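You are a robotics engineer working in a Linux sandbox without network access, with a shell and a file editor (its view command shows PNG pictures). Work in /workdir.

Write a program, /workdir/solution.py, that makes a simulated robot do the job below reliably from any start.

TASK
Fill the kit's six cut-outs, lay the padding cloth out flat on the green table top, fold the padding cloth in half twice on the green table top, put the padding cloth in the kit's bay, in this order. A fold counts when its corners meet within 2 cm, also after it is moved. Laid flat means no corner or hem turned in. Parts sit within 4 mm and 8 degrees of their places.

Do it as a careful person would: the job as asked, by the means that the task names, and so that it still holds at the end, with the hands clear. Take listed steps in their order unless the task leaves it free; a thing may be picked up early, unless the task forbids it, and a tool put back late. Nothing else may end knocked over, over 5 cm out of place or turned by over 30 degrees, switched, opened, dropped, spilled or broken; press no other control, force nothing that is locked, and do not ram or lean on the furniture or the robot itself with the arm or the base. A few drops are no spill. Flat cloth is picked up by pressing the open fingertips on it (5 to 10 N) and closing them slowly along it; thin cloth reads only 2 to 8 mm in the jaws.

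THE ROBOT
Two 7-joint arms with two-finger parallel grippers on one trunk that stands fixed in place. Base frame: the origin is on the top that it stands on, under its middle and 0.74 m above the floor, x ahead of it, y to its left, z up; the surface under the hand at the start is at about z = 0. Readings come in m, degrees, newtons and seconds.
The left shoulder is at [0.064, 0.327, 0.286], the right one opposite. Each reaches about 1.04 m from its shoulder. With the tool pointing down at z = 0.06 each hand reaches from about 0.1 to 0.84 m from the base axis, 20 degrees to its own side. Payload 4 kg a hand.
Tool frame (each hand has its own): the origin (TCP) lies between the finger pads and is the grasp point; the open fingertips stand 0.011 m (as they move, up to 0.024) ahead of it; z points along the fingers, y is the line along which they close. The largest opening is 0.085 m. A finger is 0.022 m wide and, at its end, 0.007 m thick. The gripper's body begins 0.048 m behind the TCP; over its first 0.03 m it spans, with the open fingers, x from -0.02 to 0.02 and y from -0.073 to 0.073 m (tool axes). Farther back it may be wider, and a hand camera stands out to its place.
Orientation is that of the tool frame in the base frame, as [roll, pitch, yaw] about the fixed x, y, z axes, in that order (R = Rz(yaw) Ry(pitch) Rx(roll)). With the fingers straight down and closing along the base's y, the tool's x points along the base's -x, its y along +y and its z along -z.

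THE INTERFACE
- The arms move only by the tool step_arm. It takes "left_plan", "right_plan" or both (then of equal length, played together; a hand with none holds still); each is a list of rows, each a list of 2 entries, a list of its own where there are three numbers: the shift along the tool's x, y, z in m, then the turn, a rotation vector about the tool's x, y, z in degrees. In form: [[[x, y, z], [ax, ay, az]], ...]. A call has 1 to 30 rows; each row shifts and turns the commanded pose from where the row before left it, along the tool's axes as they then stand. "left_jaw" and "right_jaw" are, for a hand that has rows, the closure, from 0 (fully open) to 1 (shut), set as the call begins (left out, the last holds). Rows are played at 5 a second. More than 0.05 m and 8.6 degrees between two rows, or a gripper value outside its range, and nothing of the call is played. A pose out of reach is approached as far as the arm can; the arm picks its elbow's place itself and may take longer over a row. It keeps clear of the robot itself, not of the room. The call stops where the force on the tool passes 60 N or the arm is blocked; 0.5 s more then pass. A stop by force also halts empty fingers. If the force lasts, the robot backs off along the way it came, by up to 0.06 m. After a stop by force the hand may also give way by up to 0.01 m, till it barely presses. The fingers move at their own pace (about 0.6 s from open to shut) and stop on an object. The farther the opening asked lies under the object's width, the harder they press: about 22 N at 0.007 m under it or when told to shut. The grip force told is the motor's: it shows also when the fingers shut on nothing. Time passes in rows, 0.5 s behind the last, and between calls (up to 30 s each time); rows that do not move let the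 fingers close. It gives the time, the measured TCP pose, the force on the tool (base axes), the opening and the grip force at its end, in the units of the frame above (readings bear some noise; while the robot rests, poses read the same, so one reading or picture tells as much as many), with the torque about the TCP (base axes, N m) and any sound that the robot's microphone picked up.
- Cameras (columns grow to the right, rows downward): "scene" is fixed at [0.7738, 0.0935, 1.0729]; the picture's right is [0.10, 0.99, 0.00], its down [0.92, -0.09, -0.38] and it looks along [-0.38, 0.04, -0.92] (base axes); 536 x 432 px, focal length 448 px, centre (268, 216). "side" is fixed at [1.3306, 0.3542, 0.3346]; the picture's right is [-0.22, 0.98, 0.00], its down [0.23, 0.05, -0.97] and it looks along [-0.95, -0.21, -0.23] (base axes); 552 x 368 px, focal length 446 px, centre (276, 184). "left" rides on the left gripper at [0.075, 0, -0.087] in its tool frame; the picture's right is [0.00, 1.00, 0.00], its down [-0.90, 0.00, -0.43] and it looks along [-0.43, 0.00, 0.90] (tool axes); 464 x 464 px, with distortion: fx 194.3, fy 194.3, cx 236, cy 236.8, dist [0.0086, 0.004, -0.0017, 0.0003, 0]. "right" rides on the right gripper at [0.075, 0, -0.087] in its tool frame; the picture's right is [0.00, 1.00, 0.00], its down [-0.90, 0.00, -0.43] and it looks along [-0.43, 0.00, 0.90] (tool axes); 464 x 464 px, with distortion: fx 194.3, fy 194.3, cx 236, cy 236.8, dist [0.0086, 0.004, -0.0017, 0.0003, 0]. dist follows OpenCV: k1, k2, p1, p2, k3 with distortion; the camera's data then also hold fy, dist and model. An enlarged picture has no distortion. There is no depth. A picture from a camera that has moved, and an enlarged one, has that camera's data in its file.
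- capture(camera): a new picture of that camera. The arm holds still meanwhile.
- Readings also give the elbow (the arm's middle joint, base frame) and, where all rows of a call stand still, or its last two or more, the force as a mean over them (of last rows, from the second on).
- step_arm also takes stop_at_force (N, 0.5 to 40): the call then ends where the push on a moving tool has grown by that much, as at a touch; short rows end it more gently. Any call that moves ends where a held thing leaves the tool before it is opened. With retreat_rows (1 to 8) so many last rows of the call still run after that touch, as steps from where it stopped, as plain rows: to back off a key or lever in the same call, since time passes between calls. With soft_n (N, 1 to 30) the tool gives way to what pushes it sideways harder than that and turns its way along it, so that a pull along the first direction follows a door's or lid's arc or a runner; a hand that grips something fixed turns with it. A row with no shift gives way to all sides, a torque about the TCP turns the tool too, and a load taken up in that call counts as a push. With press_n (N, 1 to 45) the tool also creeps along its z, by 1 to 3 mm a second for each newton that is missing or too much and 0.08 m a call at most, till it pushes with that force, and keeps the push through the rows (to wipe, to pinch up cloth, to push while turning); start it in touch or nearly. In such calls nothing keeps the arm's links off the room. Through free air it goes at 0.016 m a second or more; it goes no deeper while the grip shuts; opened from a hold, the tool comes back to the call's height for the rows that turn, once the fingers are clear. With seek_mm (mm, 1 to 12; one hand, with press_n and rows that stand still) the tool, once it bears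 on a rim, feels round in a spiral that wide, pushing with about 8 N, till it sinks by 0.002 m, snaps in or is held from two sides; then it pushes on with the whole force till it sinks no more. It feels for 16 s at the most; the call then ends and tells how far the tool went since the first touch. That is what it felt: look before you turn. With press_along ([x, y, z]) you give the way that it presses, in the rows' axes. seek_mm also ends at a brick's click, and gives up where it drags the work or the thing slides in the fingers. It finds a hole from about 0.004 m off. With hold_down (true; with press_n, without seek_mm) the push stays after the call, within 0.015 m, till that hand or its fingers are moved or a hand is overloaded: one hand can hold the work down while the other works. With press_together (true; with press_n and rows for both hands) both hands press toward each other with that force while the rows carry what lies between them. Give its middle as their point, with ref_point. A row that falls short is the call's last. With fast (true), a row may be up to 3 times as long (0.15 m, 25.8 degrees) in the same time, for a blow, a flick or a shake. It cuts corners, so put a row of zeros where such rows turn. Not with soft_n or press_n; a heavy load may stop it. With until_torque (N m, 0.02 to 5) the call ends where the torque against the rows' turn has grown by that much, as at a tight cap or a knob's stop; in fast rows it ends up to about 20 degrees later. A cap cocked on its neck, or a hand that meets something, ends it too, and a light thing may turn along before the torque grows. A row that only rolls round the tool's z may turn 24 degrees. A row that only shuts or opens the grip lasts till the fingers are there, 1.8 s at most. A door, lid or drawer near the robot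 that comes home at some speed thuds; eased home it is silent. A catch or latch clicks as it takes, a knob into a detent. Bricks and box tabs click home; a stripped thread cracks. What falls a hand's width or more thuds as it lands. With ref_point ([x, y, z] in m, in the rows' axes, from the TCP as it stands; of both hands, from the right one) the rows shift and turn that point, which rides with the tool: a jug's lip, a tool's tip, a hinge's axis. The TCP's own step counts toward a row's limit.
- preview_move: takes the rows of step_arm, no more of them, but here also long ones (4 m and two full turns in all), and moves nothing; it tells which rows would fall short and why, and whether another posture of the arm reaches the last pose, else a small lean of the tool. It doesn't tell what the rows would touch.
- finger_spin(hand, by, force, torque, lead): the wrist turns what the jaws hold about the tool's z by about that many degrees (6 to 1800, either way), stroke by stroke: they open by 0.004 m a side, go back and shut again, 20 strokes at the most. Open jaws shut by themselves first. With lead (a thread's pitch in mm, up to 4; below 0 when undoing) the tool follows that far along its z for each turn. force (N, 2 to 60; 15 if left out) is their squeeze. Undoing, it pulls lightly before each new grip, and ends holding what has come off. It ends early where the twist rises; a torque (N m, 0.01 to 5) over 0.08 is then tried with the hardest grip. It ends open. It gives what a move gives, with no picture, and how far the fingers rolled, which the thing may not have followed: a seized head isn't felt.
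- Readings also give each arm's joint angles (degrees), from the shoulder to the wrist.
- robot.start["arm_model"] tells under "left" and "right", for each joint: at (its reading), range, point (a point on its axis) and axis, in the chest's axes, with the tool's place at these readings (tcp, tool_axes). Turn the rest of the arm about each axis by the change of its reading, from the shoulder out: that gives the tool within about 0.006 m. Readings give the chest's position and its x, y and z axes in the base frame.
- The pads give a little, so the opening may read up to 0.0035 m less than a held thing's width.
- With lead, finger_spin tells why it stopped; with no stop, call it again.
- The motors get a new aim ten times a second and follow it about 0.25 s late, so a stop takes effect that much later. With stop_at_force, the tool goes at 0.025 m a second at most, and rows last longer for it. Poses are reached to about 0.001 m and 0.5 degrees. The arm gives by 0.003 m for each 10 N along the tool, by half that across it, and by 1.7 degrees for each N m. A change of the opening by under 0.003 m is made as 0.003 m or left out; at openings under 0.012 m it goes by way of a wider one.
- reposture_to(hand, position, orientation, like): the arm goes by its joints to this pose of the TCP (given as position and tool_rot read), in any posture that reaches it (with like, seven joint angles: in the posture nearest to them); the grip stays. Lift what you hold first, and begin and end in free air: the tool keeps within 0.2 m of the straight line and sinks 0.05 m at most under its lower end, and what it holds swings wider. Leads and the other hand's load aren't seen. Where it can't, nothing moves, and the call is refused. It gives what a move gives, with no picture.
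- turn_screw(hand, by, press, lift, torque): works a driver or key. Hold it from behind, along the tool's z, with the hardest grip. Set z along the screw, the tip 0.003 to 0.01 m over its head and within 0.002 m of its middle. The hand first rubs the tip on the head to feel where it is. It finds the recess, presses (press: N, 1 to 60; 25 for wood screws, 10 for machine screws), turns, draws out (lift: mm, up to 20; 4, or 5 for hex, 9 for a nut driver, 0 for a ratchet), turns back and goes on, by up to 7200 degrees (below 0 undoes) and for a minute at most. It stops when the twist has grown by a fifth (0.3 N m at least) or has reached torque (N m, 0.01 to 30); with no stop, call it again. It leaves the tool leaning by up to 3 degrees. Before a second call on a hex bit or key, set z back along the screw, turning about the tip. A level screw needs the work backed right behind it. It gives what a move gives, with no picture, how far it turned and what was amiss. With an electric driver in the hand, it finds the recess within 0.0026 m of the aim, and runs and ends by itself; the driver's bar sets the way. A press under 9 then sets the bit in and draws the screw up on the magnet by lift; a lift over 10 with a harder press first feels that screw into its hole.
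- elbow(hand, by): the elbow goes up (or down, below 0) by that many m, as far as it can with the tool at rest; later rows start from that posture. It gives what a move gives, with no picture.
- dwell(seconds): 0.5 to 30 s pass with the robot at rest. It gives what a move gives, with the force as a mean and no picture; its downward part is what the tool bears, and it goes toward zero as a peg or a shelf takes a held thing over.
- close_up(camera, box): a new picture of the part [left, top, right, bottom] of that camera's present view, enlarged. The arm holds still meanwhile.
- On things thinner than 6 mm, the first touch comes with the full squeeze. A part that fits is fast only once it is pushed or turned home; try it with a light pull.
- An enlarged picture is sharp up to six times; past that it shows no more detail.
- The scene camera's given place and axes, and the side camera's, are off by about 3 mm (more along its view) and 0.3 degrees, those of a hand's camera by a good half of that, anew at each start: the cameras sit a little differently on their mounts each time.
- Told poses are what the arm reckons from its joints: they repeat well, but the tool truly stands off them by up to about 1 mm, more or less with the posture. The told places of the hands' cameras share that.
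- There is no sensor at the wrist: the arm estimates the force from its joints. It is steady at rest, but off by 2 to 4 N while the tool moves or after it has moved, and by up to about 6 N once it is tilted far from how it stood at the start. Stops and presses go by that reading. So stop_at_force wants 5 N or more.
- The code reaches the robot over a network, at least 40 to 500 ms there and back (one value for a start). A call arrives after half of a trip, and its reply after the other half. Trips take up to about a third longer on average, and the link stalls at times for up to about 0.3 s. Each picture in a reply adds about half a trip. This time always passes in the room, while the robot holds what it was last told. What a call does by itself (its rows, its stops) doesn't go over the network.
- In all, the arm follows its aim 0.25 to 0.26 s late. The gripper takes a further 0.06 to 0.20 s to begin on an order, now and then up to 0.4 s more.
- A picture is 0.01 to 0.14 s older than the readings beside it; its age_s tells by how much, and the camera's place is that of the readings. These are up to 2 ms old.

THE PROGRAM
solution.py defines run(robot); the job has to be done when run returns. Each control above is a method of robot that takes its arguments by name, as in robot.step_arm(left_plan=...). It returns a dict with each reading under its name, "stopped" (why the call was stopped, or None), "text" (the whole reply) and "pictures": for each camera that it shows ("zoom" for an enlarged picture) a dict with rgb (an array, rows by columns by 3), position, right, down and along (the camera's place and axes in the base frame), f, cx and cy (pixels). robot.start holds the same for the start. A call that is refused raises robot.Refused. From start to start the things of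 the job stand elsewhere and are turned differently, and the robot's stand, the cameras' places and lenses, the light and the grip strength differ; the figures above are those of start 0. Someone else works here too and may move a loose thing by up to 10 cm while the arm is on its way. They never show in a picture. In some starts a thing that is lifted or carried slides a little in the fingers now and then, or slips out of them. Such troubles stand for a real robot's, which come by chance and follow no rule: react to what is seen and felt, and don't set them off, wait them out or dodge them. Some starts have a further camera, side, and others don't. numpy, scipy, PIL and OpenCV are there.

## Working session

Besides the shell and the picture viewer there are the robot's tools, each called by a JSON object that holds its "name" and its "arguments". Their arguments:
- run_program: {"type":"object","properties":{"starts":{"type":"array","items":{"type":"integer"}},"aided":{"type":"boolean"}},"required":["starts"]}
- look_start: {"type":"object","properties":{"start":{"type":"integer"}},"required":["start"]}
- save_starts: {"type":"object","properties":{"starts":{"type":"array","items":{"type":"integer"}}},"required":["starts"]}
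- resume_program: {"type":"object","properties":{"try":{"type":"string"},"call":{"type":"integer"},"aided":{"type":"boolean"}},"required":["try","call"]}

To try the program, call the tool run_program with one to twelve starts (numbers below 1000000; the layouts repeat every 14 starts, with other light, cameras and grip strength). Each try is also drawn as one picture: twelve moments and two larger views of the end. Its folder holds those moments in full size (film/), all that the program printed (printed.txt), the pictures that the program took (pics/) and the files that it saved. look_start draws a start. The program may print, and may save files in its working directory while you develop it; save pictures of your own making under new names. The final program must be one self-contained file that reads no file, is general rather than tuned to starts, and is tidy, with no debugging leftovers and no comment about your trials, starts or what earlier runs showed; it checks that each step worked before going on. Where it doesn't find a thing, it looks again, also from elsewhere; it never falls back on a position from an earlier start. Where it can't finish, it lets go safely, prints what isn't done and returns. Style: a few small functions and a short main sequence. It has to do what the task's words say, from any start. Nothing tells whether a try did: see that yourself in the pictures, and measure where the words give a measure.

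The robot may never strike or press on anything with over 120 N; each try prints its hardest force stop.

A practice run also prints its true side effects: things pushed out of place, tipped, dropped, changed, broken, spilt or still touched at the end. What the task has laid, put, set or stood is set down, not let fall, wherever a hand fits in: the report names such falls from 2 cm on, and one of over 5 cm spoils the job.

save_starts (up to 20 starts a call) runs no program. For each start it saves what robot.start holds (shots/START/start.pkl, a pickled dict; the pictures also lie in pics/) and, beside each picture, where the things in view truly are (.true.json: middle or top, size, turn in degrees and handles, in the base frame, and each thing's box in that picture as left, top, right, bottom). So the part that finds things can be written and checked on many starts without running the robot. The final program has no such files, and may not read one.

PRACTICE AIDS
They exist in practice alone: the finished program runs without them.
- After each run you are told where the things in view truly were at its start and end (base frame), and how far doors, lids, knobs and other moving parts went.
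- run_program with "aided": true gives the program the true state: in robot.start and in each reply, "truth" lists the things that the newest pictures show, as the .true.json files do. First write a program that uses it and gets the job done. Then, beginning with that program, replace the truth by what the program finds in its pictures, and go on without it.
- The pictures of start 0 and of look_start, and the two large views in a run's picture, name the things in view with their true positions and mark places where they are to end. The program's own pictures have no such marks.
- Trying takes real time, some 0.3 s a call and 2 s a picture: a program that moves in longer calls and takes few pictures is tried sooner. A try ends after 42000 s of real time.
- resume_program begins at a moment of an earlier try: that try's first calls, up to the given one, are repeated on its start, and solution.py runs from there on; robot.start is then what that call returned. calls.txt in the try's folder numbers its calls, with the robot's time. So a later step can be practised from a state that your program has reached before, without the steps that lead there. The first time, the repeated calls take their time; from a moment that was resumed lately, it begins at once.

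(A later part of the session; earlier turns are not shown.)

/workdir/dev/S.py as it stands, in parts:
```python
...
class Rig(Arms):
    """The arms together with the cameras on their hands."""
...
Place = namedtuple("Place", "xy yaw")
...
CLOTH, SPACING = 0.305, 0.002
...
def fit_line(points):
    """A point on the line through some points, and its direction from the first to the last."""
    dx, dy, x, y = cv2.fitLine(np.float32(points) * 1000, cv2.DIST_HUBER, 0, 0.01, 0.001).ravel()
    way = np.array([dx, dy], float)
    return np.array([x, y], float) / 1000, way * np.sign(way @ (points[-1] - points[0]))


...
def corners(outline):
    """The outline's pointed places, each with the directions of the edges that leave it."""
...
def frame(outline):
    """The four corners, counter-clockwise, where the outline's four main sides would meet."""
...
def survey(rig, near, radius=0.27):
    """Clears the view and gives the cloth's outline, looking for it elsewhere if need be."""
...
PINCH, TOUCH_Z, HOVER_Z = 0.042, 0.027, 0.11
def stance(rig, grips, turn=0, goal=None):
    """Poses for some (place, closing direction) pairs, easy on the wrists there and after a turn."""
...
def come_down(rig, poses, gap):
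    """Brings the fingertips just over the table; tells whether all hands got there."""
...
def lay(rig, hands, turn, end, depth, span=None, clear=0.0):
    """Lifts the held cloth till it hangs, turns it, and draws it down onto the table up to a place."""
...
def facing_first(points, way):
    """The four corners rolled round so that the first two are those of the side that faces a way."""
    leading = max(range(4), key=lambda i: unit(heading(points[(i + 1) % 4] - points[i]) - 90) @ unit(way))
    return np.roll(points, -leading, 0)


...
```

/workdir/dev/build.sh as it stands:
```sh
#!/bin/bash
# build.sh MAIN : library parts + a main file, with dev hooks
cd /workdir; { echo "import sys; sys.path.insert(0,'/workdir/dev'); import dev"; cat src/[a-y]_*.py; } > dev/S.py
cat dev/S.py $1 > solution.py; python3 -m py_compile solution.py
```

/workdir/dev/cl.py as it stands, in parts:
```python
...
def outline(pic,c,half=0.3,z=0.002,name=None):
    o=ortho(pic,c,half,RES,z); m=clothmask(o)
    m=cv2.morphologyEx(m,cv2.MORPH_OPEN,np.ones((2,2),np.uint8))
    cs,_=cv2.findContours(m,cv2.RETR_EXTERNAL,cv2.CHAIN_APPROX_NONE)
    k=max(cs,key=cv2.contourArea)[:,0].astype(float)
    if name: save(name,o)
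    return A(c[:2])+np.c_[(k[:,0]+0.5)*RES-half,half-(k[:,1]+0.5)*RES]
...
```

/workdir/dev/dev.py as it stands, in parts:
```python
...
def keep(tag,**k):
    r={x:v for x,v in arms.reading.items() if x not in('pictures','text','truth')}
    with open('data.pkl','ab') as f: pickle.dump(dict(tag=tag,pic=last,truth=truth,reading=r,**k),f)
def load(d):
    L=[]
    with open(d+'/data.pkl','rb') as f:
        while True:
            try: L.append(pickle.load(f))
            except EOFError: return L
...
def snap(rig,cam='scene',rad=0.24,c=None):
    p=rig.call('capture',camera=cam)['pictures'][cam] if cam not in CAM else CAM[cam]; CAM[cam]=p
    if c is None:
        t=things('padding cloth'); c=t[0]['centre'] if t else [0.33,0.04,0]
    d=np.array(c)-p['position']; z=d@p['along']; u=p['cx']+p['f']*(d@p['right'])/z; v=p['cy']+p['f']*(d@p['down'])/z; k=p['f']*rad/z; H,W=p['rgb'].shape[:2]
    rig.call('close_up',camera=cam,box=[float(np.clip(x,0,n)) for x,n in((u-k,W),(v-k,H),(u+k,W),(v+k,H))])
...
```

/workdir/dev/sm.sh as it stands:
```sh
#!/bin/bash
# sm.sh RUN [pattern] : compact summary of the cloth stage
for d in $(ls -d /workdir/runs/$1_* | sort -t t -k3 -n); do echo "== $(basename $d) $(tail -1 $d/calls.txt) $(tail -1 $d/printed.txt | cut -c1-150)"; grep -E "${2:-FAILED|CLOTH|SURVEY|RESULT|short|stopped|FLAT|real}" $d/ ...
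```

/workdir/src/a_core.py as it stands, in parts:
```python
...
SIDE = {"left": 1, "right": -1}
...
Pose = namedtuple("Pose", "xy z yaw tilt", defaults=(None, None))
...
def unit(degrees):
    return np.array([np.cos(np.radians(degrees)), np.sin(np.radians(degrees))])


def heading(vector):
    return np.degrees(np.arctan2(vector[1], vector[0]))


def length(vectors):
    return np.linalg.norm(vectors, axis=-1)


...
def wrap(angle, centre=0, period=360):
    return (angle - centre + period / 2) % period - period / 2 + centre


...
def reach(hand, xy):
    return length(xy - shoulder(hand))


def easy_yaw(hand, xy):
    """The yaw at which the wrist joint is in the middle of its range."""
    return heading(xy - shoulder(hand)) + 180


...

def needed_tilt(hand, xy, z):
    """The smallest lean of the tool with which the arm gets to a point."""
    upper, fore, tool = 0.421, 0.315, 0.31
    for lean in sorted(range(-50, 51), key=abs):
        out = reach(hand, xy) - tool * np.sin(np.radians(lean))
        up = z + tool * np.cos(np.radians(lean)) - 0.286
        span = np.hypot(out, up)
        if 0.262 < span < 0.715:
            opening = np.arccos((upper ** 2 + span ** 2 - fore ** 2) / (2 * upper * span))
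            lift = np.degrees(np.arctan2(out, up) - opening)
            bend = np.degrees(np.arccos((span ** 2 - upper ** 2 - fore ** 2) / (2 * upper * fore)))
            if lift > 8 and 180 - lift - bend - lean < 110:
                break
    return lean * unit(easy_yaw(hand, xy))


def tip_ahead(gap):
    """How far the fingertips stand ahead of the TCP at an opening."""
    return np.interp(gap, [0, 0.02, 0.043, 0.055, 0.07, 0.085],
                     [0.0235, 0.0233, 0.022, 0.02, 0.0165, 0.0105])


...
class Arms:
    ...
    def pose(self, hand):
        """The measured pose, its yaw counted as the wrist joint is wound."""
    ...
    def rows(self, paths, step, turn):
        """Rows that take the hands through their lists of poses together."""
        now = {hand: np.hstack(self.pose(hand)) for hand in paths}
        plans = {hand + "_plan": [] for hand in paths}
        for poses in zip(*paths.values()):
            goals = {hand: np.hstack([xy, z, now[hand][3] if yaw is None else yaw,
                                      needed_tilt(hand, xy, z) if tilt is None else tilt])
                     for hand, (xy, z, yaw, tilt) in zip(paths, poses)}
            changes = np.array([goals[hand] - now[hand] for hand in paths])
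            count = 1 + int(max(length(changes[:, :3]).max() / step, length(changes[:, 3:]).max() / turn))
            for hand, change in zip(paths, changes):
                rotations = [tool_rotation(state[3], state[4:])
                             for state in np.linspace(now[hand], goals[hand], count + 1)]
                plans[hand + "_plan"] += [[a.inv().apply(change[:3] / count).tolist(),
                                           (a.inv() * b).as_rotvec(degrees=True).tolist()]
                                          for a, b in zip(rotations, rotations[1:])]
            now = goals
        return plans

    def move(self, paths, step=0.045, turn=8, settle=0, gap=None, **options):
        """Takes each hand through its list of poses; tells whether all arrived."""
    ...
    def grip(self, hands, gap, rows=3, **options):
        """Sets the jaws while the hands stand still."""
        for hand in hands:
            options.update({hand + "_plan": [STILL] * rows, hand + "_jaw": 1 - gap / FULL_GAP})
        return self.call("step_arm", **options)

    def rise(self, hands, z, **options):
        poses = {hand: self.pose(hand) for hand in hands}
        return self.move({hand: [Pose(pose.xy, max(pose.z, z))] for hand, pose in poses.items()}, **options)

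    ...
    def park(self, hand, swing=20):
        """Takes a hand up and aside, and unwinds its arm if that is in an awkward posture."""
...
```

View /workdir/start0/pics/000_scene.png

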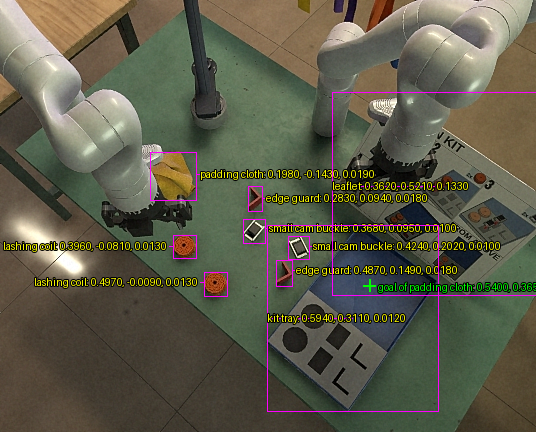

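```bash
cd /workdir && ls runs | tail -40 | tr '\n' ' '; dev/sm.sh 052 'SURVEY|RESULT|FAILED|trailing|tip |hem ' 120 | head -150; cat shots/0/pics/*scene*.true.json 2>/dev/null | python3 -c "
import json,sys
d=json.load(sys.stdin)
for t in (d if isinstance(d,list) else d.get('things',d)):
    if 'cloth' in str(t): print(t)
"
```

```text
041_start3 041_start6 042_start3 043_start0 043_start10 043_start12 043_start13 043_start2 043_start3 043_start4 043_start5 043_start6 043_start7 043_start8 043_start9 044_start0 044_start1 044_start10 044_start13 044_start2 044_start3 044_start6 044_start8 045_start0 046_start0 047_start0 048_start0 049_start0 050_start1 051_start1 052_start0 052_start13 052_start2 052_start3 052_start4 052_start5 052_start6 052_start9 053_start2 054_start2 == 052_start0 528 1178.0 s step_arm 
  385   # SURVEY 0 area 0.21 open 0.21 top 0.056 sides [100 71 141 154] diag [170 127]
  385 hem cost inf
  385 tip left [ 0.1092 -0.0849] 87.47 c3@34mm
  419 trailing [ 0.3519 -0.0804] 96.65 0.3642 c1@0mm
  467   # SURVEY 1 area 0.59 open 0.56 top 0.031 sides [187 310 251 286] diag [125 377]
  467 hem cost 1.781
  467 hem [ 0.2891 -0.1918] [0.4829 0.0502] 101.6 89.59 c1@2mm c2@1mm way 45 turn 83.7
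  530   # SURVEY 2 area 1.05 open 0.97 top 0.019 sides [304 309 268 306] diag [442 395]
  572   # SURVEY 3 area 0.99 open 0.91 top 0.015 sides [299 303 249 268] diag [416 371]
  615   # SURVEY 4 area 1.00 open 0.92 top 0.015 sides [302 303 242 264] diag [424 353]
  658   # SURVEY 5 area 0.96 open 0.89 top 0.018 sides [298 306 227 257] diag [426 330]
  701   # SURVEY 6 area 0.31 open 0.3 top 0.049 sides [137 111 215 218] diag [121 111]
  701 hem cost 4.219
  707 tip right [0.3095 0.1612] 91.51 c2@60mm
  742 trailing [0.2833 0.0333] 116.7 0.2267 c3@71mm
  787 trailing [ 0.2703 -0.0084] 94.42 0.3075 c1@4mm
  826 trailing [0.2878 0.1246] 119.2 0.3093 c3@79mm
  874   # SURVEY 7 area 0.56 open 0.52 top 0.03 sides [298 182 237 68] diag [192 303]
  874 hem cost 3.058
  874 hem [ 0.4251 -0.0885] [0.3904 0.1492] 90.27 128.8 c2@2mm c0@45mm way 45 turn 36.7
  930   # SURVEY 8 area 0.28 open 0.27 top 0.043 sides [281 32 185 101] diag [280 190]
  930 hem cost 4.152
  930 tip left [ 0.0907 -0.0159] 79.44 c0@8mm
  964 trailing [ 0.3466 -0.0837] 60.04 0.3685 c2@5mm
 1012   # SURVEY 9 area 0.64 open 0.61 top 0.032 sides [307 211 90 280] diag [365 207]
 1012 hem cost 2.287
 1012 hem [0.5062 0.0034] [0.2439 0.1556] 90.21 30.83 c1@1mm c0@5mm way 45 turn -14.88
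 1064   # SURVEY 10 area 0.65 open 0.61 top 0.03 sides [279 216 92 270] diag [357 200]
 1064 hem cost 1.997
 1064 hem [0.5009 0.0126] [0.2574 0.1545] 105.3 56.81 c1@2mm c0@5mm way 45 turn -14.77
 1131   # SURVEY 11 area 0.98 open 0.9 top 0.022 sides [257 306 308 295] diag [429 394]
 1131 hem cost 1.085
 1131 hem [ 0.3318 -0.16  ] [0.5404 0.0733] 91.06 88.7 c2@2mm c1@17mm way 45 turn 86.81
 1178 FAILED the cloth could not be laid out flat
== 052_start2 318 648.5 s step_arm 
  336   # SURVEY 0 area 0.23 open 0.24 top 0.071 sides [109 108 169 142] diag [217 120]
  336 hem cost 6.181
  336 tip left [ 0.0895 -0.1628] 84.67 c0@4mm
  371 trailing [ 0.4159 -0.0682] 89.62 0.3526 c2@2mm
  417   # SURVEY 1 area 0.59 open 0.56 top 0.031 sides [235 234 307 241] diag [340 73]
  417 hem cost 1.195
  417 hem [ 0.2985 -0.2089] [0.4864 0.0393] 88.74 94.65 c2@1mm c3@4mm way 45 turn 82.13
  479   # SURVEY 2 area 1.02 open 0.97 top 0.016 sides [312 311 292 291] diag [437 416]
  512   # SURVEY 3 area 1.05 open 0.99 top 0.015 sides [314 314 305 294] diag [442 426]
  562 RESULT fold1 [10 20]
  605 RESULT fold2 max 55
  645 RESULT bay max 92
== 052_start3 698 1500.6 s step_arm 
  425   # SURVEY 0 area 0.23 open 0.22 top 0.062 sides [104 84 154 177] diag [187 144]
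  425 hem cost inf
  425 tip left [ 0.1453 -0.1364] 84.83 c3@28mm
  457 trailing [ 0.3096 -0.0644] 92.97 0.2981 c1@2mm
  498 trailing [0.3808 0.1365] 91.1 0.366 c3@1mm
  539   # SURVEY 1 area 0.53 open 0.5 top 0.032 sides [194 279 188 292] diag [121 373]
  539 hem cost 1.688
  539 hem [ 0.447  -0.0586] [0.3113 0.1993] 89.16 87.37 c0@2mm c3@4mm way 0 turn -27.75
  597   # SURVEY 2 area 0.33 open 0.32 top 0.039 sides [31 298 39 294] diag [300 291]
  597 hem cost 1.779
  602 tip right [0.1983 0.1886] 94.85 c2@17mm
  639 trailing [0.3134 0.0196] 81.14 0.2548 c1@2mm
  674 trailing [ 0.3297 -0.1573] 80.21 0.3879 c3@5mm
  706   # SURVEY 3 area 0.39 open 0.38 top 0.04 sides [268 208 216 141] diag [103 407]
  706 hem cost 2.949
  706 tip left [ 0.3296 -0.1563] 81.24 c3@4mm
  735 trailing [ 0.3167 -0.0591] 133.1 0.2917 c1@30mm
  770 trailing [0.4372 0.0258] 95.19 0.2655 c0@1mm
  810 trailing [ 0.4198 -0.0182] 114.1 0.2536 c2@70mm
  858   # SURVEY 4 area 0.38 open 0.37 top 0.035 sides [234 107 160 130] diag [275 105]
  858 hem cost 4.747
  863 tip right [ 0.2922 -0.1603] 97.71 c2@81mm
  894 trailing [0.4511 0.1172] 35.2 0.3567 c0@3mm
  944   # SURVEY 5 area 0.38 open 0.38 top 0.044 sides [184 177 166 169] diag [326 39]
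  944 hem cost inf
  950 tip right [0.2956 0.2288] 61.89 c0@7mm
  982 trailing [0.3324 0.0698] 91.78 0.3011 c2@2mm
 1023 trailing [ 0.4287 -0.1412] 87.04 0.3768 c0@2mm
 1066   # SURVEY 6 area 0.52 open 0.5 top 0.031 sides [294 246 278 226] diag [394 73]
 1066 hem cost 1.654
 1066 hem [ 0.2982 -0.2187] [0.4595 0.0272] 93.23 129 c0@1mm c1@16mm way 0 turn 33.27
 1129   # SURVEY 7 area 0.41 open 0.39 top 0.04 sides [275 43 279 49] diag [306 252]
 1129 hem cost 1.373
 1129 hem [ 0.203  -0.1883] [0.2796 0.0841] 86.92 103.4 c0@5mm c1@35mm way 0 turn 15.7
 1192   # SURVEY 8 area 0.37 open 0.35 top 0.031 sides [286 66 299 44] diag [317 275]
 1192 hem cost 1.859
 1192 tip left [ 0.0832 -0.1422] 102 c3@75mm
 1229   # SURVEY 9 area 0.39 open 0.38 top 0.03 sides [293 61 299 67] diag [321 282]
 1229 hem cost 1.667
 1235 tip right [0.1243 0.1526] 87.94 c2@59mm
 1267 trailing [0.383  0.0307] 121 0.2612 c0@33mm
 1302 trailing [ 0.2982 -0.0636] 106.2 0.2982 c2@10mm
 1340 trailing [0.3889 0.1148] 87.59 0.3457 c0@6mm
 1388   # SURVEY 10 area 0.36 open 0.36 top 0.027 sides [184 249 229 216] diag [407 165]
 1388 hem cost 4.378
 1388 tip left [0.312  0.2396] 85.34 c0@7mm
 1418 trailing [ 0.289 -0.134] 39.57 0.3709 c2@1mm
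 1463   # SURVEY 11 area 0.42 open 0.4 top 0.037 sides [241 258 229 178] diag [396 104]
 1463 hem cost 3.288
 1463 hem [ 0.4193 -0.0102] [0.2369 0.1724] 126.9 80.16 c1@16mm c0@4mm way 0 turn -44.96
 1501 FAILED the cloth could not be laid out flat
== 052_start4 348 654.8 s step_arm 
  243   # SURVEY 0 area 0.23 open 0.22 top 0.061 sides [103 76 168 162] diag [178 149]
  243 hem cost inf
  243 tip left [ 0.2635 -0.1401] 87.21 c2@2mm
  272 trailing [ 0.2555 -0.0138] 98.75 0.3194 c0@21mm
  308 trailing [0.2353 0.1668] 51.22 0.3673 c2@4mm
  355   # SURVEY 1 area 0.52 open 0.49 top 0.03 sides [211 305 249 297] diag [397 98]
  355 hem cost 1.45
  355 hem [ 0.2753 -0.175 ] [0.4519 0.0654] 89.91 94.17 c0@16mm c3@2mm way 45 turn 81.3
  407   # SURVEY 2 area 0.56 open 0.54 top 0.02 sides [205 311 256 301] diag [420 101]
  407 hem cost 1.106
  407 hem [0.5753 0.0761] [0.3477 0.2689] 88.98 81.79 c0@5mm c3@10mm way 45 turn -4.727
  461   # SURVEY 3 area 1.03 open 0.96 top 0.017 sides [299 316 293 277] diag [408 429]
  498   # SURVEY 4 area 0.99 open 0.93 top 0.016 sides [290 314 306 274] diag [421 415]
  531   # SURVEY 5 area 1.02 open 0.95 top 0.016 sides [295 315 312 280] diag [422 427]
  578 RESULT fold1 [13 30]
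  614 RESULT fold2 max 211
  651 RESULT bay max 93
== 052_start5 327 702.7 s step_arm 
  312   # SURVEY 0 area 0.24 open 0.23 top 0.062 sides [92 81 139 159] diag [171 136]
  312 hem cost inf
  312 tip left [ 0.2003 -0.1057] 117.2 c2@8mm
  345 trailing [0.3851 0.0137] 47.68 0.2691 c0@1mm
  384 trailing [0.3508 0.215 ] 90 0.3901 c2@2mm
  432   # SURVEY 1 area 0.48 open 0.47 top 0.032 sides [271 155 239 289] diag [426 149]
  432 hem cost 3.442
  432 hem [ 0.2545 -0.1899] [0.4261 0.0525] 25.97 115.3 c0@5mm c3@13mm way 45 turn 80.3
  496   # SURVEY 2 area 0.98 open 0.91 top 0.018 sides [237 314 296 287] diag [385 414]
  496 hem cost 1.813
  496 hem [0.1347 0.0427] [ 0.38   -0.1546] 86.21 95.22 c2@0mm c1@0mm way 225 turn -6.185
  560   # SURVEY 3 area 1.01 open 0.94 top 0.015 sides [310 284 301 311] diag [433 419]
  616 RESULT fold1 [19 35]
  656 RESULT fold2 max 248
  699 RESULT bay max 223
== 052_start6 643 1264.8 s capture 
  350 FAILED no loose buckle was found
  559   # SURVEY 0 area 0.24 open 0.23 top 0.058 sides [89 85 160 159] diag [171 150]
  559 hem cost inf
  564 tip right [ 0.4362 -0.1379] 96.12 c0@52mm
  602   # SURVEY 1 area 0.28 open 0.27 top 0.075 sides [12 128 164 186] diag [124 178]
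  602 hem cost 5.009
  602 tip left [ 0.4764 -0.0762] 86.46 c1@18mm
  630 trailing [ 0.3239 -0.0574] 83.89 0.2897 c2@1mm
  670 trailing [0.3518 0.1623] 79.97 0.3937 c0@10mm
  711   # SURVEY 2 area 0.58 open 0.56 top 0.026 sides [308 296 266 261] diag [414 58]
  711 hem cost 0.6562
  711 hem [ 0.4798 -0.0153] [0.2896 0.2243] 90.69 89.34 c1@2mm c0@2mm way 0 turn -38.44
  767   # SURVEY 3 area 0.39 open 0.37 top 0.043 sides [297 117 303 55] diag [322 299]
  767 hem cost 0.6743
  767 tip left [ 0.208  -0.1339] 88.82 c2@3mm
{'name': 'padding cloth', 'centre': [0.198, -0.143, 0.019], 'corners': [[0.233, -0.048, 0.013], [0.114, -0.092, 0.001], [0.172, -0.244, 0.007], [0.282, -0.114, 0.001]], 'top_z': 0.056, 'own_corners': [[0.172, -0.244, 0.007], [0.242, -0.173, 0.002], [0.282, -0.114, 0.001], [0.143, -0.093, 0.002]], 'lies_open': 0.21, 'box': [150, 152, 196, 200]}
```

```bash
cd /workdir && ROW=1 python3 dev/vw.py 8 200 cloth '052_start2' '052_start4' '052_start9@:16'
```

```text
(no output)
```

View /workdir/dev/m1.png

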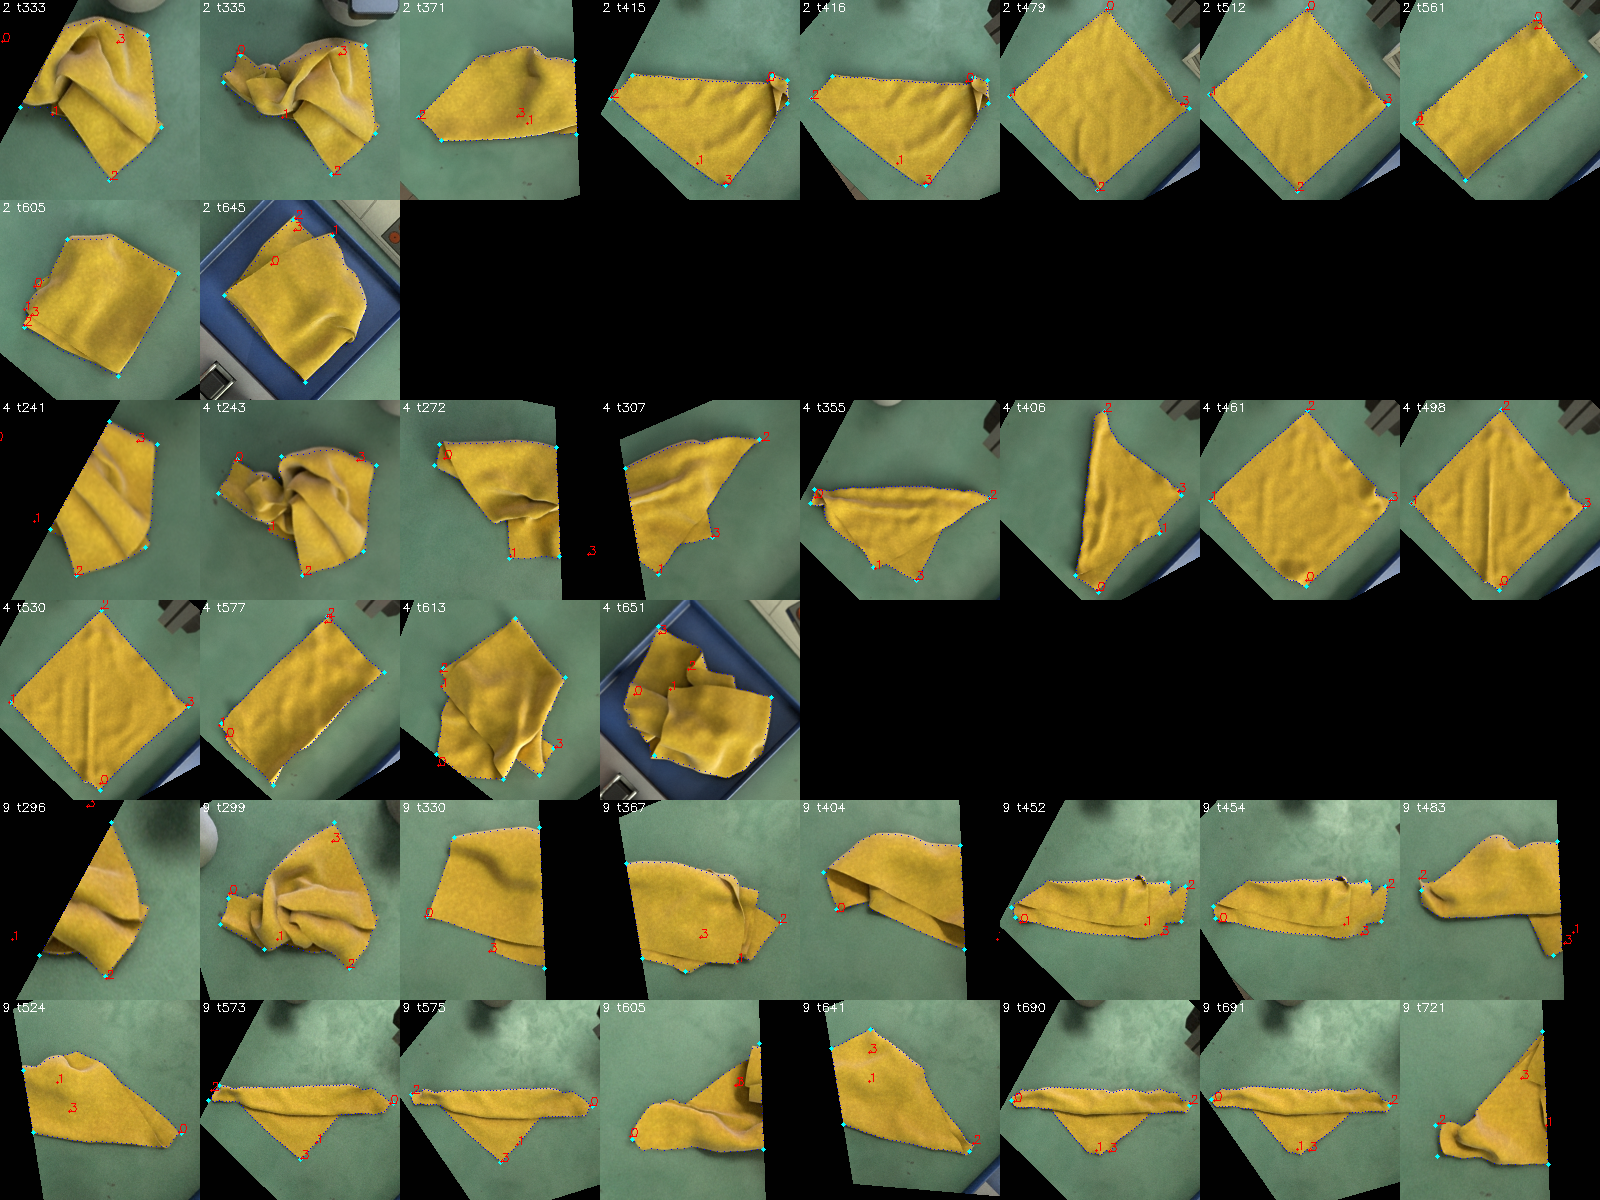

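```bash
cd /workdir && cat runs/051_start1/log.txt | cut -c1-200 | head -40; ROW=1 python3 dev/vw.py 5 300 cloth,peek '051_start1'
```

```text
  442   # start (122 -42 11) (148 -332 18) (433 -353 6) (422 -50 13) open 0.97 top 0.018 sides [290 287 303 301] diag [440 393]
  442 [[ 0.3352 -0.1602]
 [ 0.5532  0.0532]
 [ 0.3381  0.2745]
 [ 0.1086  0.0545]] [0.3122 0.305  0.3087 0.318 ] [0.4347 0.4446]
  452   # skimmed left (122 -42 11) (134 -344 18) (433 -353 6) (422 -50 13) open 0.97 top 0.018 sides [302 300 303 301] diag [440 412]
  453   # risen (122 -42 11) (134 -344 18) (433 -353 6) (422 -50 13) open 0.97 top 0.018 sides [302 300 303 301] diag [440 412]
  456 z 0.0254
  458   # dabbed (122 -42 11) (132 -345 16) (433 -353 6) (422 -50 13) open 0.97 top 0.016 sides [303 302 303 301] diag [440 414]
  476   # skimmed left (176 12 12) (173 -290 16) (479 -310 4) (475 1 3) open 0.98 top 0.016 sides [302 308 311 299] diag [442 420]
  477   # risen (179 15 11) (174 -288 16) (481 -308 4) (482 1 9) open 0.99 top 0.016 sides [303 308 309 303] diag [442 422]
  481 z 0.025
  482   # dabbed (179 15 11) (174 -288 16) (481 -308 4) (482 1 9) open 0.99 top 0.016 sides [303 308 309 303] diag [442 422]
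  499   # skimmed right (179 15 11) (174 -288 16) (481 -308 4) (482 1 9) open 0.99 top 0.016 sides [303 308 309 303] diag [442 422]
  500   # risen (179 15 11) (174 -288 16) (481 -308 4) (482 1 9) open 0.99 top 0.016 sides [303 308 309 303] diag [442 422]
  504 z 0.0239
  505   # dabbed (179 15 11) (174 -288 16) (481 -308 4) (482 1 9) open 0.99 top 0.016 sides [303 308 309 303] diag [442 422]
  518   # ironed (179 15 11) (174 -288 16) (481 -308 4) (482 1 9) open 0.99 top 0.016 sides [303 308 309 303] diag [442 422]
  518 [[ 0.3045 -0.0687]
 [ 0.4916  0.1853]
 [ 0.3442  0.3497]
 [ 0.1087  0.1364]] [0.2836 0.3155 0.2207 0.3177] [0.4203 0.3859]
  533   # pressed (177 17 1) (174 -288 16) (481 -308 4) (482 1 9) open 0.99 top 0.016 sides [306 308 309 305] diag [445 422]
  534   # slid 9 (175 19 1) (174 -288 16) (481 -310 5) (482 1 9) open 0.99 top 0.016 sides [308 308 310 308] diag [449 422]
  535   # slid 17 (170 21 1) (177 -285 16) (482 -310 5) (479 -1 10) open 0.98 top 0.016 sides [307 305 309 311] diag [455 414]
  536   # slid 26 (169 23 1) (182 -282 16) (481 -310 5) (477 -4 10) open 0.95 top 0.016 sides [306 301 306 310] diag [456 406]
  537   # slid 34 (166 25 1) (186 -278 16) (479 -310 6) (472 -7 10) open 0.92 top 0.016 sides [304 295 303 308] diag [458 394]
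  538   # risen (184 18 7) (183 -279 16) (484 -312 5) (478 -6 9) open 0.93 top 0.016 sides [298 303 306 295] diag [446 402]
  557   # squared (184 18 7) (183 -279 16) (484 -312 5) (478 -6 9) open 0.93 top 0.016 sides [298 303 306 295] diag [446 402]
  557 [[ 0.3137 -0.0627]
 [ 0.4969  0.1921]
 [ 0.3451  0.3363]
 [ 0.1151  0.1393]] [0.2834 0.3139 0.2094 0.3028] [0.4002 0.3855]
```

View /workdir/dev/m1.png

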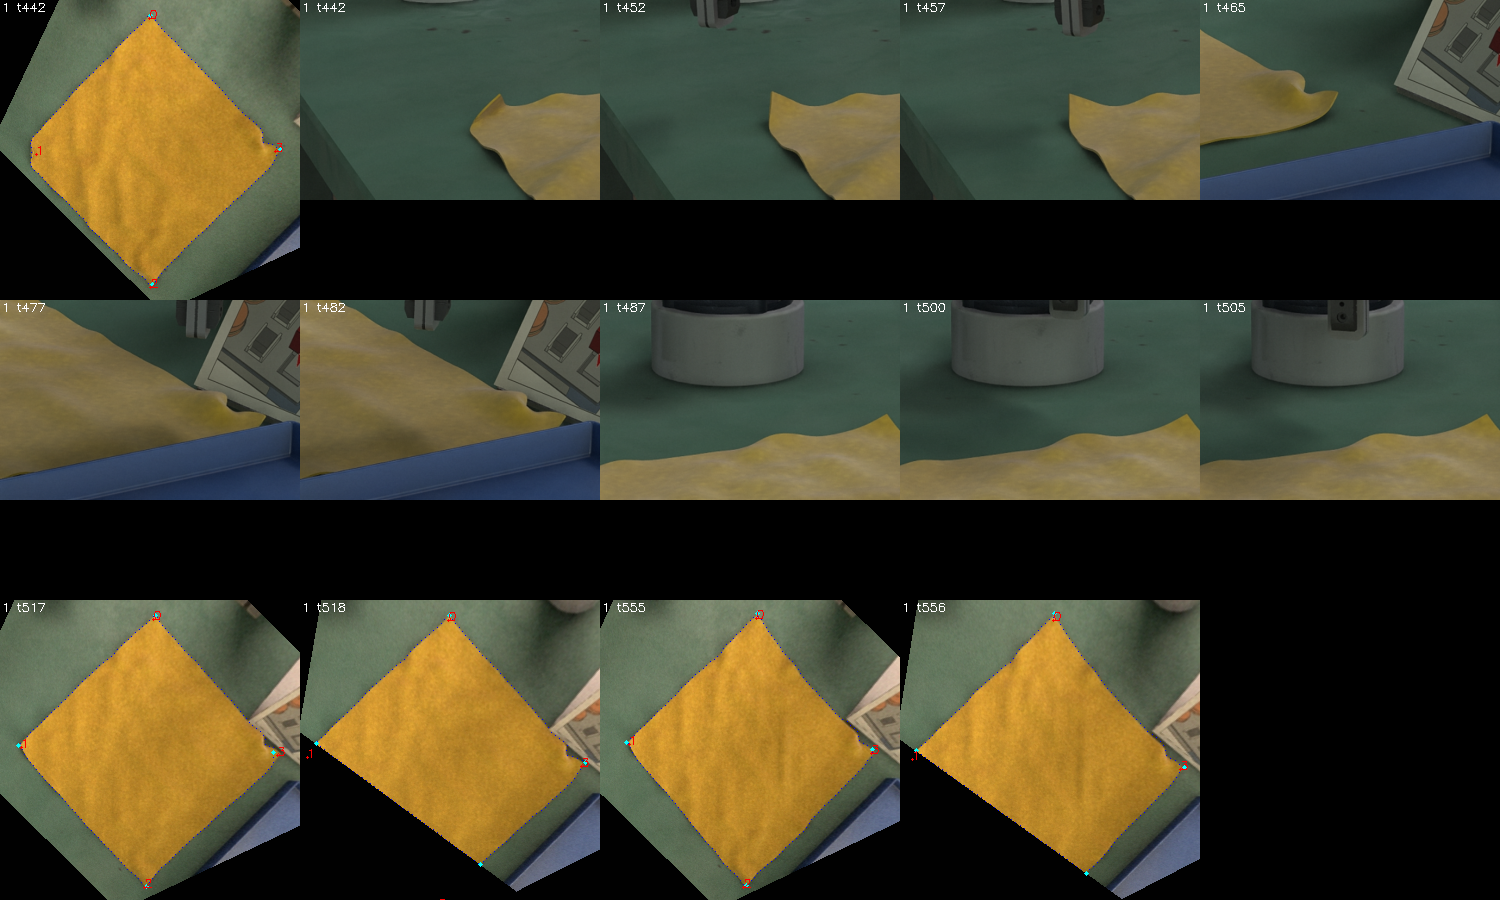

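```bash
cd /workdir && for s in 2 4 5; do echo == $s; grep -A40 FLAT runs/052_start$s/log.txt | cut -c1-190 | grep -v preview; grep -B3 FLAT runs/052_start$s/log.txt | cut -c1-190; done
```

```text
== 2
  512 FLAT calls [258]
  512 fold at [0.3346 0.0619] 131.9 [n [-152. -157.  157.  142.] e [ 161. -153. -155.  150.]]
  531   pinched [[left 0.002 23.8 [0.2752 0.129 ] 131.9] [right 0.002 23.5 [ 0.3951 -0.0049] 131.9]]
  531   # pinched (158 -26 3) (135 -339 1) (411 -356 1) (416 -54 16) open 0.88 top 0.02 sides [313 276 302 261] diag [416 400]
  535   # hang (206 -30 29) (192 -333 25) (192 -342 23) (221 -41 37) open 0.08 top 0.183 sides [303 9 302 20] diag [312 294]
  562   # fold1 (245 -29 12) (218 -339 1) (224 -347 2) (258 -39 1) open 0.51 top 0.021 sides [311 10 310 20] diag [319 302]
  562 RESULT fold1 [10 20]
  562 frame [313. 157. 326. 159.] rect [161. 326.] missing [1 0 6 9] calls [280]
  562 fold at [0.3528 0.0818] -139.1 [n [ 158. -153. -161.  149.] e [74. 78. 72. 60.]]
  581   pinched [[left 0.004 4 [0.3537 0.0804] 220.7]]
  581   # pinched (248 -46 12) (235 -331 1) (241 -340 2) (260 -53 1) open 0.44 top 0.045 sides [285 11 288 17] diag [294 279]
  585   # hang (271 -251 13) (266 -288 12) (279 -300 1) (290 -286 2) open 0.09 top 0.19 sides [38 20 18 41] diag [51 26]
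  605   # fold2 (256 -218 2) (269 -249 1) (283 -264 15) (281 -248 8) open 0.24 top 0.029 sides [34 25 18 40] diag [55 14]
  605 RESULT fold2 max 55
  605 frame [163. 152. 162. 156.] rect [161. 168.] missing [4 4 21 9] calls [298]
  624   pinched [[left 0.0035 9.2 [0.2949 0.1512] 243.3]]
  624   # pinched (250 -212 1) (262 -228 3) (279 -253 21) (276 -239 10) open 0.22 top 0.035 sides [19 35 18 38] diag [54 19]
  629   # hang (565 -81 67) (534 -40 105) (521 -50 63) (533 -64 66) open 0.09 top 0.233 sides [64 45 18 36] diag [54 45]
  645   # bay (585 -111 5) (614 -24 5) (565 -45 10) (575 -57 9) open 0.24 top 0.037 sides [92 53 16 55] diag [70 51]
  645 RESULT bay max 92
  645 frame [160. 148. 169. 144.] rect [176. 162.] missing [1 5 20 7] calls [316]
  648 real 1034
  495   # stretched (136 -25 2) (112 -340 1) (429 -356 1) (429 -56 11) open 0.99 top 0.014 sides [316 317 300 295] diag [442 426]
  512   # SURVEY 3 area 1.05 (137 -24 2) (115 -337 1) (429 -356 1) (430 -51 10) open 0.99 top 0.015 sides [314 314 305 294] diag [442 426]
  512 frame [308. 313. 318. 318.] [448. 440.] missing [4. 7. 6. 5.] fill 0.9959
  512 FLAT calls [258]
== 4
  531 FLAT calls [288]
  531 fold at [0.3376 0.0747] 133.6 [n [ 147. -147. -158.  154.] e [-131. -154.  162.  149.]]
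  552   pinched [[left 0.002 37.5 [0.2755 0.1393] 133.4] [right 0.002 37.4 [0.3998 0.0092] 133.8]]
  552   # pinched (426 -326 1) (156 -335 1) (158 -21 1) (427 -37 5) open 0.86 top 0.026 sides [271 314 269 289] diag [406 403]
  556   # hang (190 -317 26) (187 -318 20) (215 -27 22) (228 -40 25) open 0.1 top 0.179 sides [7 293 19 280] diag [292 281]
  578   # fold1 (272 -344 14) (245 -337 2) (245 -28 4) (250 -40 1) open 0.51 top 0.029 sides [30 309 13 306] diag [317 298]
  578 RESULT fold1 [13 30]
  578 frame [157. 314. 158. 323.] rect [165. 324.] missing [15 1 1 4] calls [310]
  578 fold at [0.3601 0.0926] -135.2 [n [-155. -148.  161.  149.] e [47. 74. 76. 70.]]
  591   pinched [[left 0.002 37.4 [0.3608 0.0926] 224.9]]
  591   # pinched (264 -329 15) (237 -320 2) (234 -53 4) (241 -64 1) open 0.45 top 0.029 sides [31 267 14 266] diag [278 256]
  595   # hang (280 -342 16) (270 -296 21) (263 -297 21) (424 -182 1) open 0.2 top 0.183 sides [48 7 199 216] diag [49 192]
  614   # fold2 (317 -319 15) (234 -230 1) (218 -215 1) (424 -173 1) open 0.34 top 0.042 sides [123 22 211 182] diag [145 199]
  614 RESULT fold2 max 211
  614 frame [174. 265. 185. 171.] rect [187. 247.] missing [28 8 59 1] calls [328]
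  631   pinched [[left 0.004 11.5 [0.3254 0.1534] 180.4]]
  631   # pinched (317 -307 15) (238 -205 6) (220 -192 1) (424 -171 1) open 0.31 top 0.041 sides [129 23 205 174] diag [151 190]
  636   # hang (568 -159 34) (482 -113 99) (478 -65 105) (507 -91 13) open 0.13 top 0.242 sides [117 49 100 94] diag [148 92]
  651   # bay (566 -162 19) (597 -122 28) (595 -84 23) (530 -76 21) open 0.26 top 0.062 sides [51 38 65 93] diag [83 81]
  651 RESULT bay max 93
  651 frame [192. 124. 203. 155.] rect [208. 166.] missing [24 18 10 6] calls [346]
  655 real 1229
  514   # stretched (435 -320 1) (140 -337 2) (138 -21 1) (448 -42 13) open 0.95 top 0.016 sides [295 316 311 279] diag [422 426]
  531   # SURVEY 5 area 1.02 (435 -320 1) (141 -336 1) (138 -21 1) (449 -40 7) open 0.95 top 0.016 sides [295 315 312 280] diag [422 427]
  531 frame [302. 316. 312. 302.] [439. 432.] missing [9. 1. 3. 6.] fill 0.9988
  531 FLAT calls [288]
== 5
  560 FLAT calls [265]
  560 fold at [0.3527 0.0531] 132.8 [n [ 155. -154. -164.  136.] e [-152. -143.  140.  158.]]
  585   pinched [[left 0.0065 2.7 [0.2916 0.1173] 132.7] [right 0.0041 3.7 [ 0.4155 -0.0117] 133.2]]
  585   # pinched (422 -367 3) (149 -356 1) (146 -59 5) (413 -59 1) open 0.86 top 0.024 sides [273 296 267 308] diag [414 397]
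  589   # hang (188 -358 24) (189 -344 18) (211 -61 18) (216 -62 26) open 0.11 top 0.177 sides [15 284 10 297] diag [298 284]
  616   # fold1 (263 -379 7) (239 -354 3) (233 -66 9) (252 -72 10) open 0.5 top 0.029 sides [35 287 19 307] diag [314 282]
  616 RESULT fold1 [19 35]
  616 frame [312. 159. 317. 151.] rect [160. 322.] missing [1 1 1 20] calls [287]
  616 fold at [0.3775 0.0682] -132.7 [n [-158. -132.  155.  149.] e [58. 81. 76. 58.]]
  632   pinched [[left 0.002 23.4 [0.3785 0.0681] 226.9]]
  632   # pinched (262 -379 8) (237 -353 1) (230 -86 8) (248 -91 10) open 0.46 top 0.03 sides [37 267 19 288] diag [295 262]
  636   # hang (296 -384 15) (255 -314 24) (256 -313 21) (269 -136 1) open 0.2 top 0.181 sides [82 4 178 249] diag [82 180]
  656   # fold2 (373 -353 19) (256 -280 1) (259 -262 1) (306 -114 6) open 0.3 top 0.035 sides [139 19 155 248] diag [147 174]
  656 RESULT fold2 max 248
  656 frame [146. 184. 138. 294.] rect [165. 261.] missing [36 2 13 33] calls [305]
  672   pinched [[left 0.0041 23.7 [0.2855 0.0957] 234.5]]
  672   # pinched (375 -346 19) (236 -257 1) (244 -245 1) (308 -107 3) open 0.28 top 0.035 sides [166 14 153 249] diag [166 167]
  678   # hang (459 -146 7) (465 -49 189) (517 -62 198) (525 -174 11) open 0.11 top 0.312 sides [207 55 218 71] diag [217 226]
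  699   # bay (491 -152 12) (688 -47 5) (690 -88 5) (509 -173 1) open 0.35 top 0.047 sides [223 40 200 29] diag [209 218]
  699 RESULT bay max 223
  699 frame [339. 154. 230. 139.] rect [304. 150.] missing [3 58 1 11] calls [325]
  703 real 1228
  534   # laid (437 -369 2) (127 -331 5) (127 -76 5) (429 -59 2) open 0.92 top 0.02 sides [312 255 303 311] diag [427 407]
  560   # SURVEY 3 area 1.01 (436 -370 2) (127 -349 2) (128 -66 1) (429 -59 1) open 0.94 top 0.015 sides [310 284 301 311] diag [433 419]
  560 frame [318. 319. 298. 294.] [438. 431.] missing [ 9.  5. 10.  0.] fill 0.9947
  560 FLAT calls [265]
```

```bash
cd /workdir && python3 - <<'E'
import re
p='src/a_core.py'; s=open(p).read()
old=s[s.index('def needed_tilt'):s.index('def tip_ahead')]
new='''def needed_tilt(hand, xy, z, way=None):
    """The smallest lean of the tool, along a way or else to the shoulder, that lets the arm get there."""
    upper, fore, tool = 0.421, 0.315, 0.31
    way = unit(easy_yaw(hand, xy) if way is None else way)
    for lean in sorted(range(-50, 51), key=abs):
        wrist = xy + tool * np.sin(np.radians(lean)) * way
        out, up = reach(hand, wrist), z + tool * np.cos(np.radians(lean)) - 0.286
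        span = np.hypot(out, up)
        if 0.262 < span < 0.715:
            opening = np.arccos((upper ** 2 + span ** 2 - fore ** 2) / (2 * upper * span))
            lift = np.degrees(np.arctan2(out, up) - opening)
            bend = np.degrees(np.arccos((span ** 2 - upper ** 2 - fore ** 2) / (2 * upper * fore)))
            if lift > 8 and 180 - lift - bend - lean * way @ unit(easy_yaw(hand, wrist)) < 110:
                return lean * way
    return np.zeros(2)


'''
s=s.replace(old,new)
s=s.replace('''            goals = {hand: np.hstack([xy, z, now[hand][3] if yaw is None else yaw,
                                      needed_tilt(hand, xy, z) if tilt is None else tilt])
''','''            apart = poses[0].xy - poses[-1].xy
            way = heading(apart) + 90 if 0 < length(apart) < 0.3 else None
            goals = {hand: np.hstack([xy, z, now[hand][3] if yaw is None else yaw,
                                      needed_tilt(hand, xy, z, way) if tilt is None else tilt])
''')
s=s.replace("apart = poses[0].xy - poses[-1].xy","apart = np.subtract(poses[0].xy, poses[-1].xy)")
open(p,'w').write(s)
E
cat > dev/x10.py <<'E'

def hem_grip(outline, index):
    point, way = fit_line(outline[(index + np.arange(-10, 11)) % len(outline)])
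    return point + 0.016 * unit(heading(way) + 90), heading(way)
def side(rig,r=0.2,c=None):
    dev.snap(rig,'side',r,c); dev.keep('peek')
def inset_lay(rig,work,o,way,inset):
    cs=corners(o); a,b,c,d=facing_first(frame(o),way); ia,ib=[length(o-q).argmin() for q in (a,b)]
    e=unit(heading(b-a)); k=[length(o-q).argmin() for q in (a+inset*e,b-inset*e)]
    g=[hem_grip(o,i) for i in k]; right,left=g if abs(wrap(way-work.yaw))<90 else g[::-1]
    P=stance(rig,{'left':left,'right':right}); dev.log(P)
    w=0.048; line=unit(heading(left[0]-right[0]))
    dev.log('down',come_down(rig,P,w)); rig.grip(P,w,rows=5,press_n=7)
    for gap in np.arange(w-0.007,0.004,-0.007):
        ok=rig.move({h:[rig.pose(h)._replace(xy=P[h].xy-SIDE[h]*line*(w-gap)/2)] for h in P},gap=gap,press_n=7,settle=1)
        dev.log(gap,ok,length(rig.pose('left').xy-rig.pose('right').xy),rig.gap('left'),rig.gap('right'))
    rig.move({h:[rig.pose(h)._replace(z=rig.pose(h).z+0.0022)] for h in P}); rig.grip(P,0,rows=1); dev.cl('pinched'); dev.log(rig.gap('left'),rig.gap('right')); side(rig)
    end=Place(work.xy+(CLOTH/2-0.017)*unit(way),way)
    dev.log('lay',lay(rig,SIDE,wrap(way-heading(b-a)+90),end,CLOTH-0.017),rig.gap('left'),rig.gap('right')); dev.cl('laid'); side(rig)
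    rig.grip(SIDE,0,rows=4,press_n=4); line=unit(work.yaw+90)
    rig.move({h:[Pose(rig.pose(h).xy+0.03*SIDE[h]*line,rig.pose(h).z)] for h in SIDE},step=0.01,gap=0.052,press_n=4); dev.cl('ironed')
    rig.rise(SIDE,HOVER_Z,step=0.02); dev.cl('risen'); side(rig)
def run(robot):
    rig=Rig(robot); dev.RESUMED[0]=True; rig.park('right'); rig.park('left'); dev.snap(rig,'side')
    work=Place(np.array([0.34,0.055]),45)
    for way,inset in ((45,0.076),(225,0.076),(45,0.06)):
        o=survey(rig,work.xy); dev.cl('start'); inset_lay(rig,work,o,way,inset)
    o=survey(rig,work.xy); dev.cl('end')
E
dev/build.sh dev/x10.py
```

```text
(no output)
```

{"name": "resume_program", "arguments": {"try": "050_start1", "call": 239, "aided": true}}

```text
start 1: the program ran to its end; ended at 601 s after 101 calls; force stops 0; side effects: none; picture: runs/055_start1/film.png
truly, at the start (base frame, m): lashing coil middle [0.487, 0.115, 0.013], turned -172.0 degrees; small cam buckle middle [0.365, 0.107, 0.01], turned 15.0 degrees; edge guard middle [0.468, -0.074, 0.018], turned -124.0 degrees; lashing coil middle [0.368, 0.233, 0.013], turned 60.0 degrees; small cam buckle middle [0.398, 0.024, 0.01], turned 176.0 degrees; edge guard middle [0.591, 0.073, 0.018], turned -91.0 degrees; padding cloth middle [0.121, -0.167, 0.022], its own corners [[0.09, -0.264, 0.007], [0.153, -0.201, 0.002], [0.199, -0.129, 0.001], [0.06, -0.129, 0.001]], 19% lying open; green table top top [0.276, 0.163, 0.0], turned 45.0 degrees; kit's bay top [0.54, 0.365, 0.004], turned 45.0 degrees; leaflet middle [0.347, 0.513, 0.133], turned 50.0 degrees; kit tray middle [0.594, 0.311, 0.012], turned 45.0 degrees
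truly, at the end (base frame, m): lashing coil middle [0.598, 0.213, 0.029], turned 158.0 degrees; small cam buckle middle [0.649, 0.265, 0.026], turned 45.0 degrees; edge guard middle [0.697, 0.312, 0.034], turned 45.0 degrees; lashing coil middle [0.646, 0.165, 0.029], turned 31.0 degrees; small cam buckle middle [0.698, 0.215, 0.026], turned 45.0 degrees; edge guard middle [0.745, 0.263, 0.034], turned 45.0 degrees; padding cloth middle [0.199, -0.124, 0.018], its own corners [[0.214, -0.064, 0.001], [0.24, -0.153, 0.001], [0.235, -0.251, 0.002], [0.26, -0.04, 0.004]], 26% lying open; green table top top [0.276, 0.163, 0.0], turned 45.0 degrees; kit's bay top [0.54, 0.365, 0.004], turned 45.0 degrees
```

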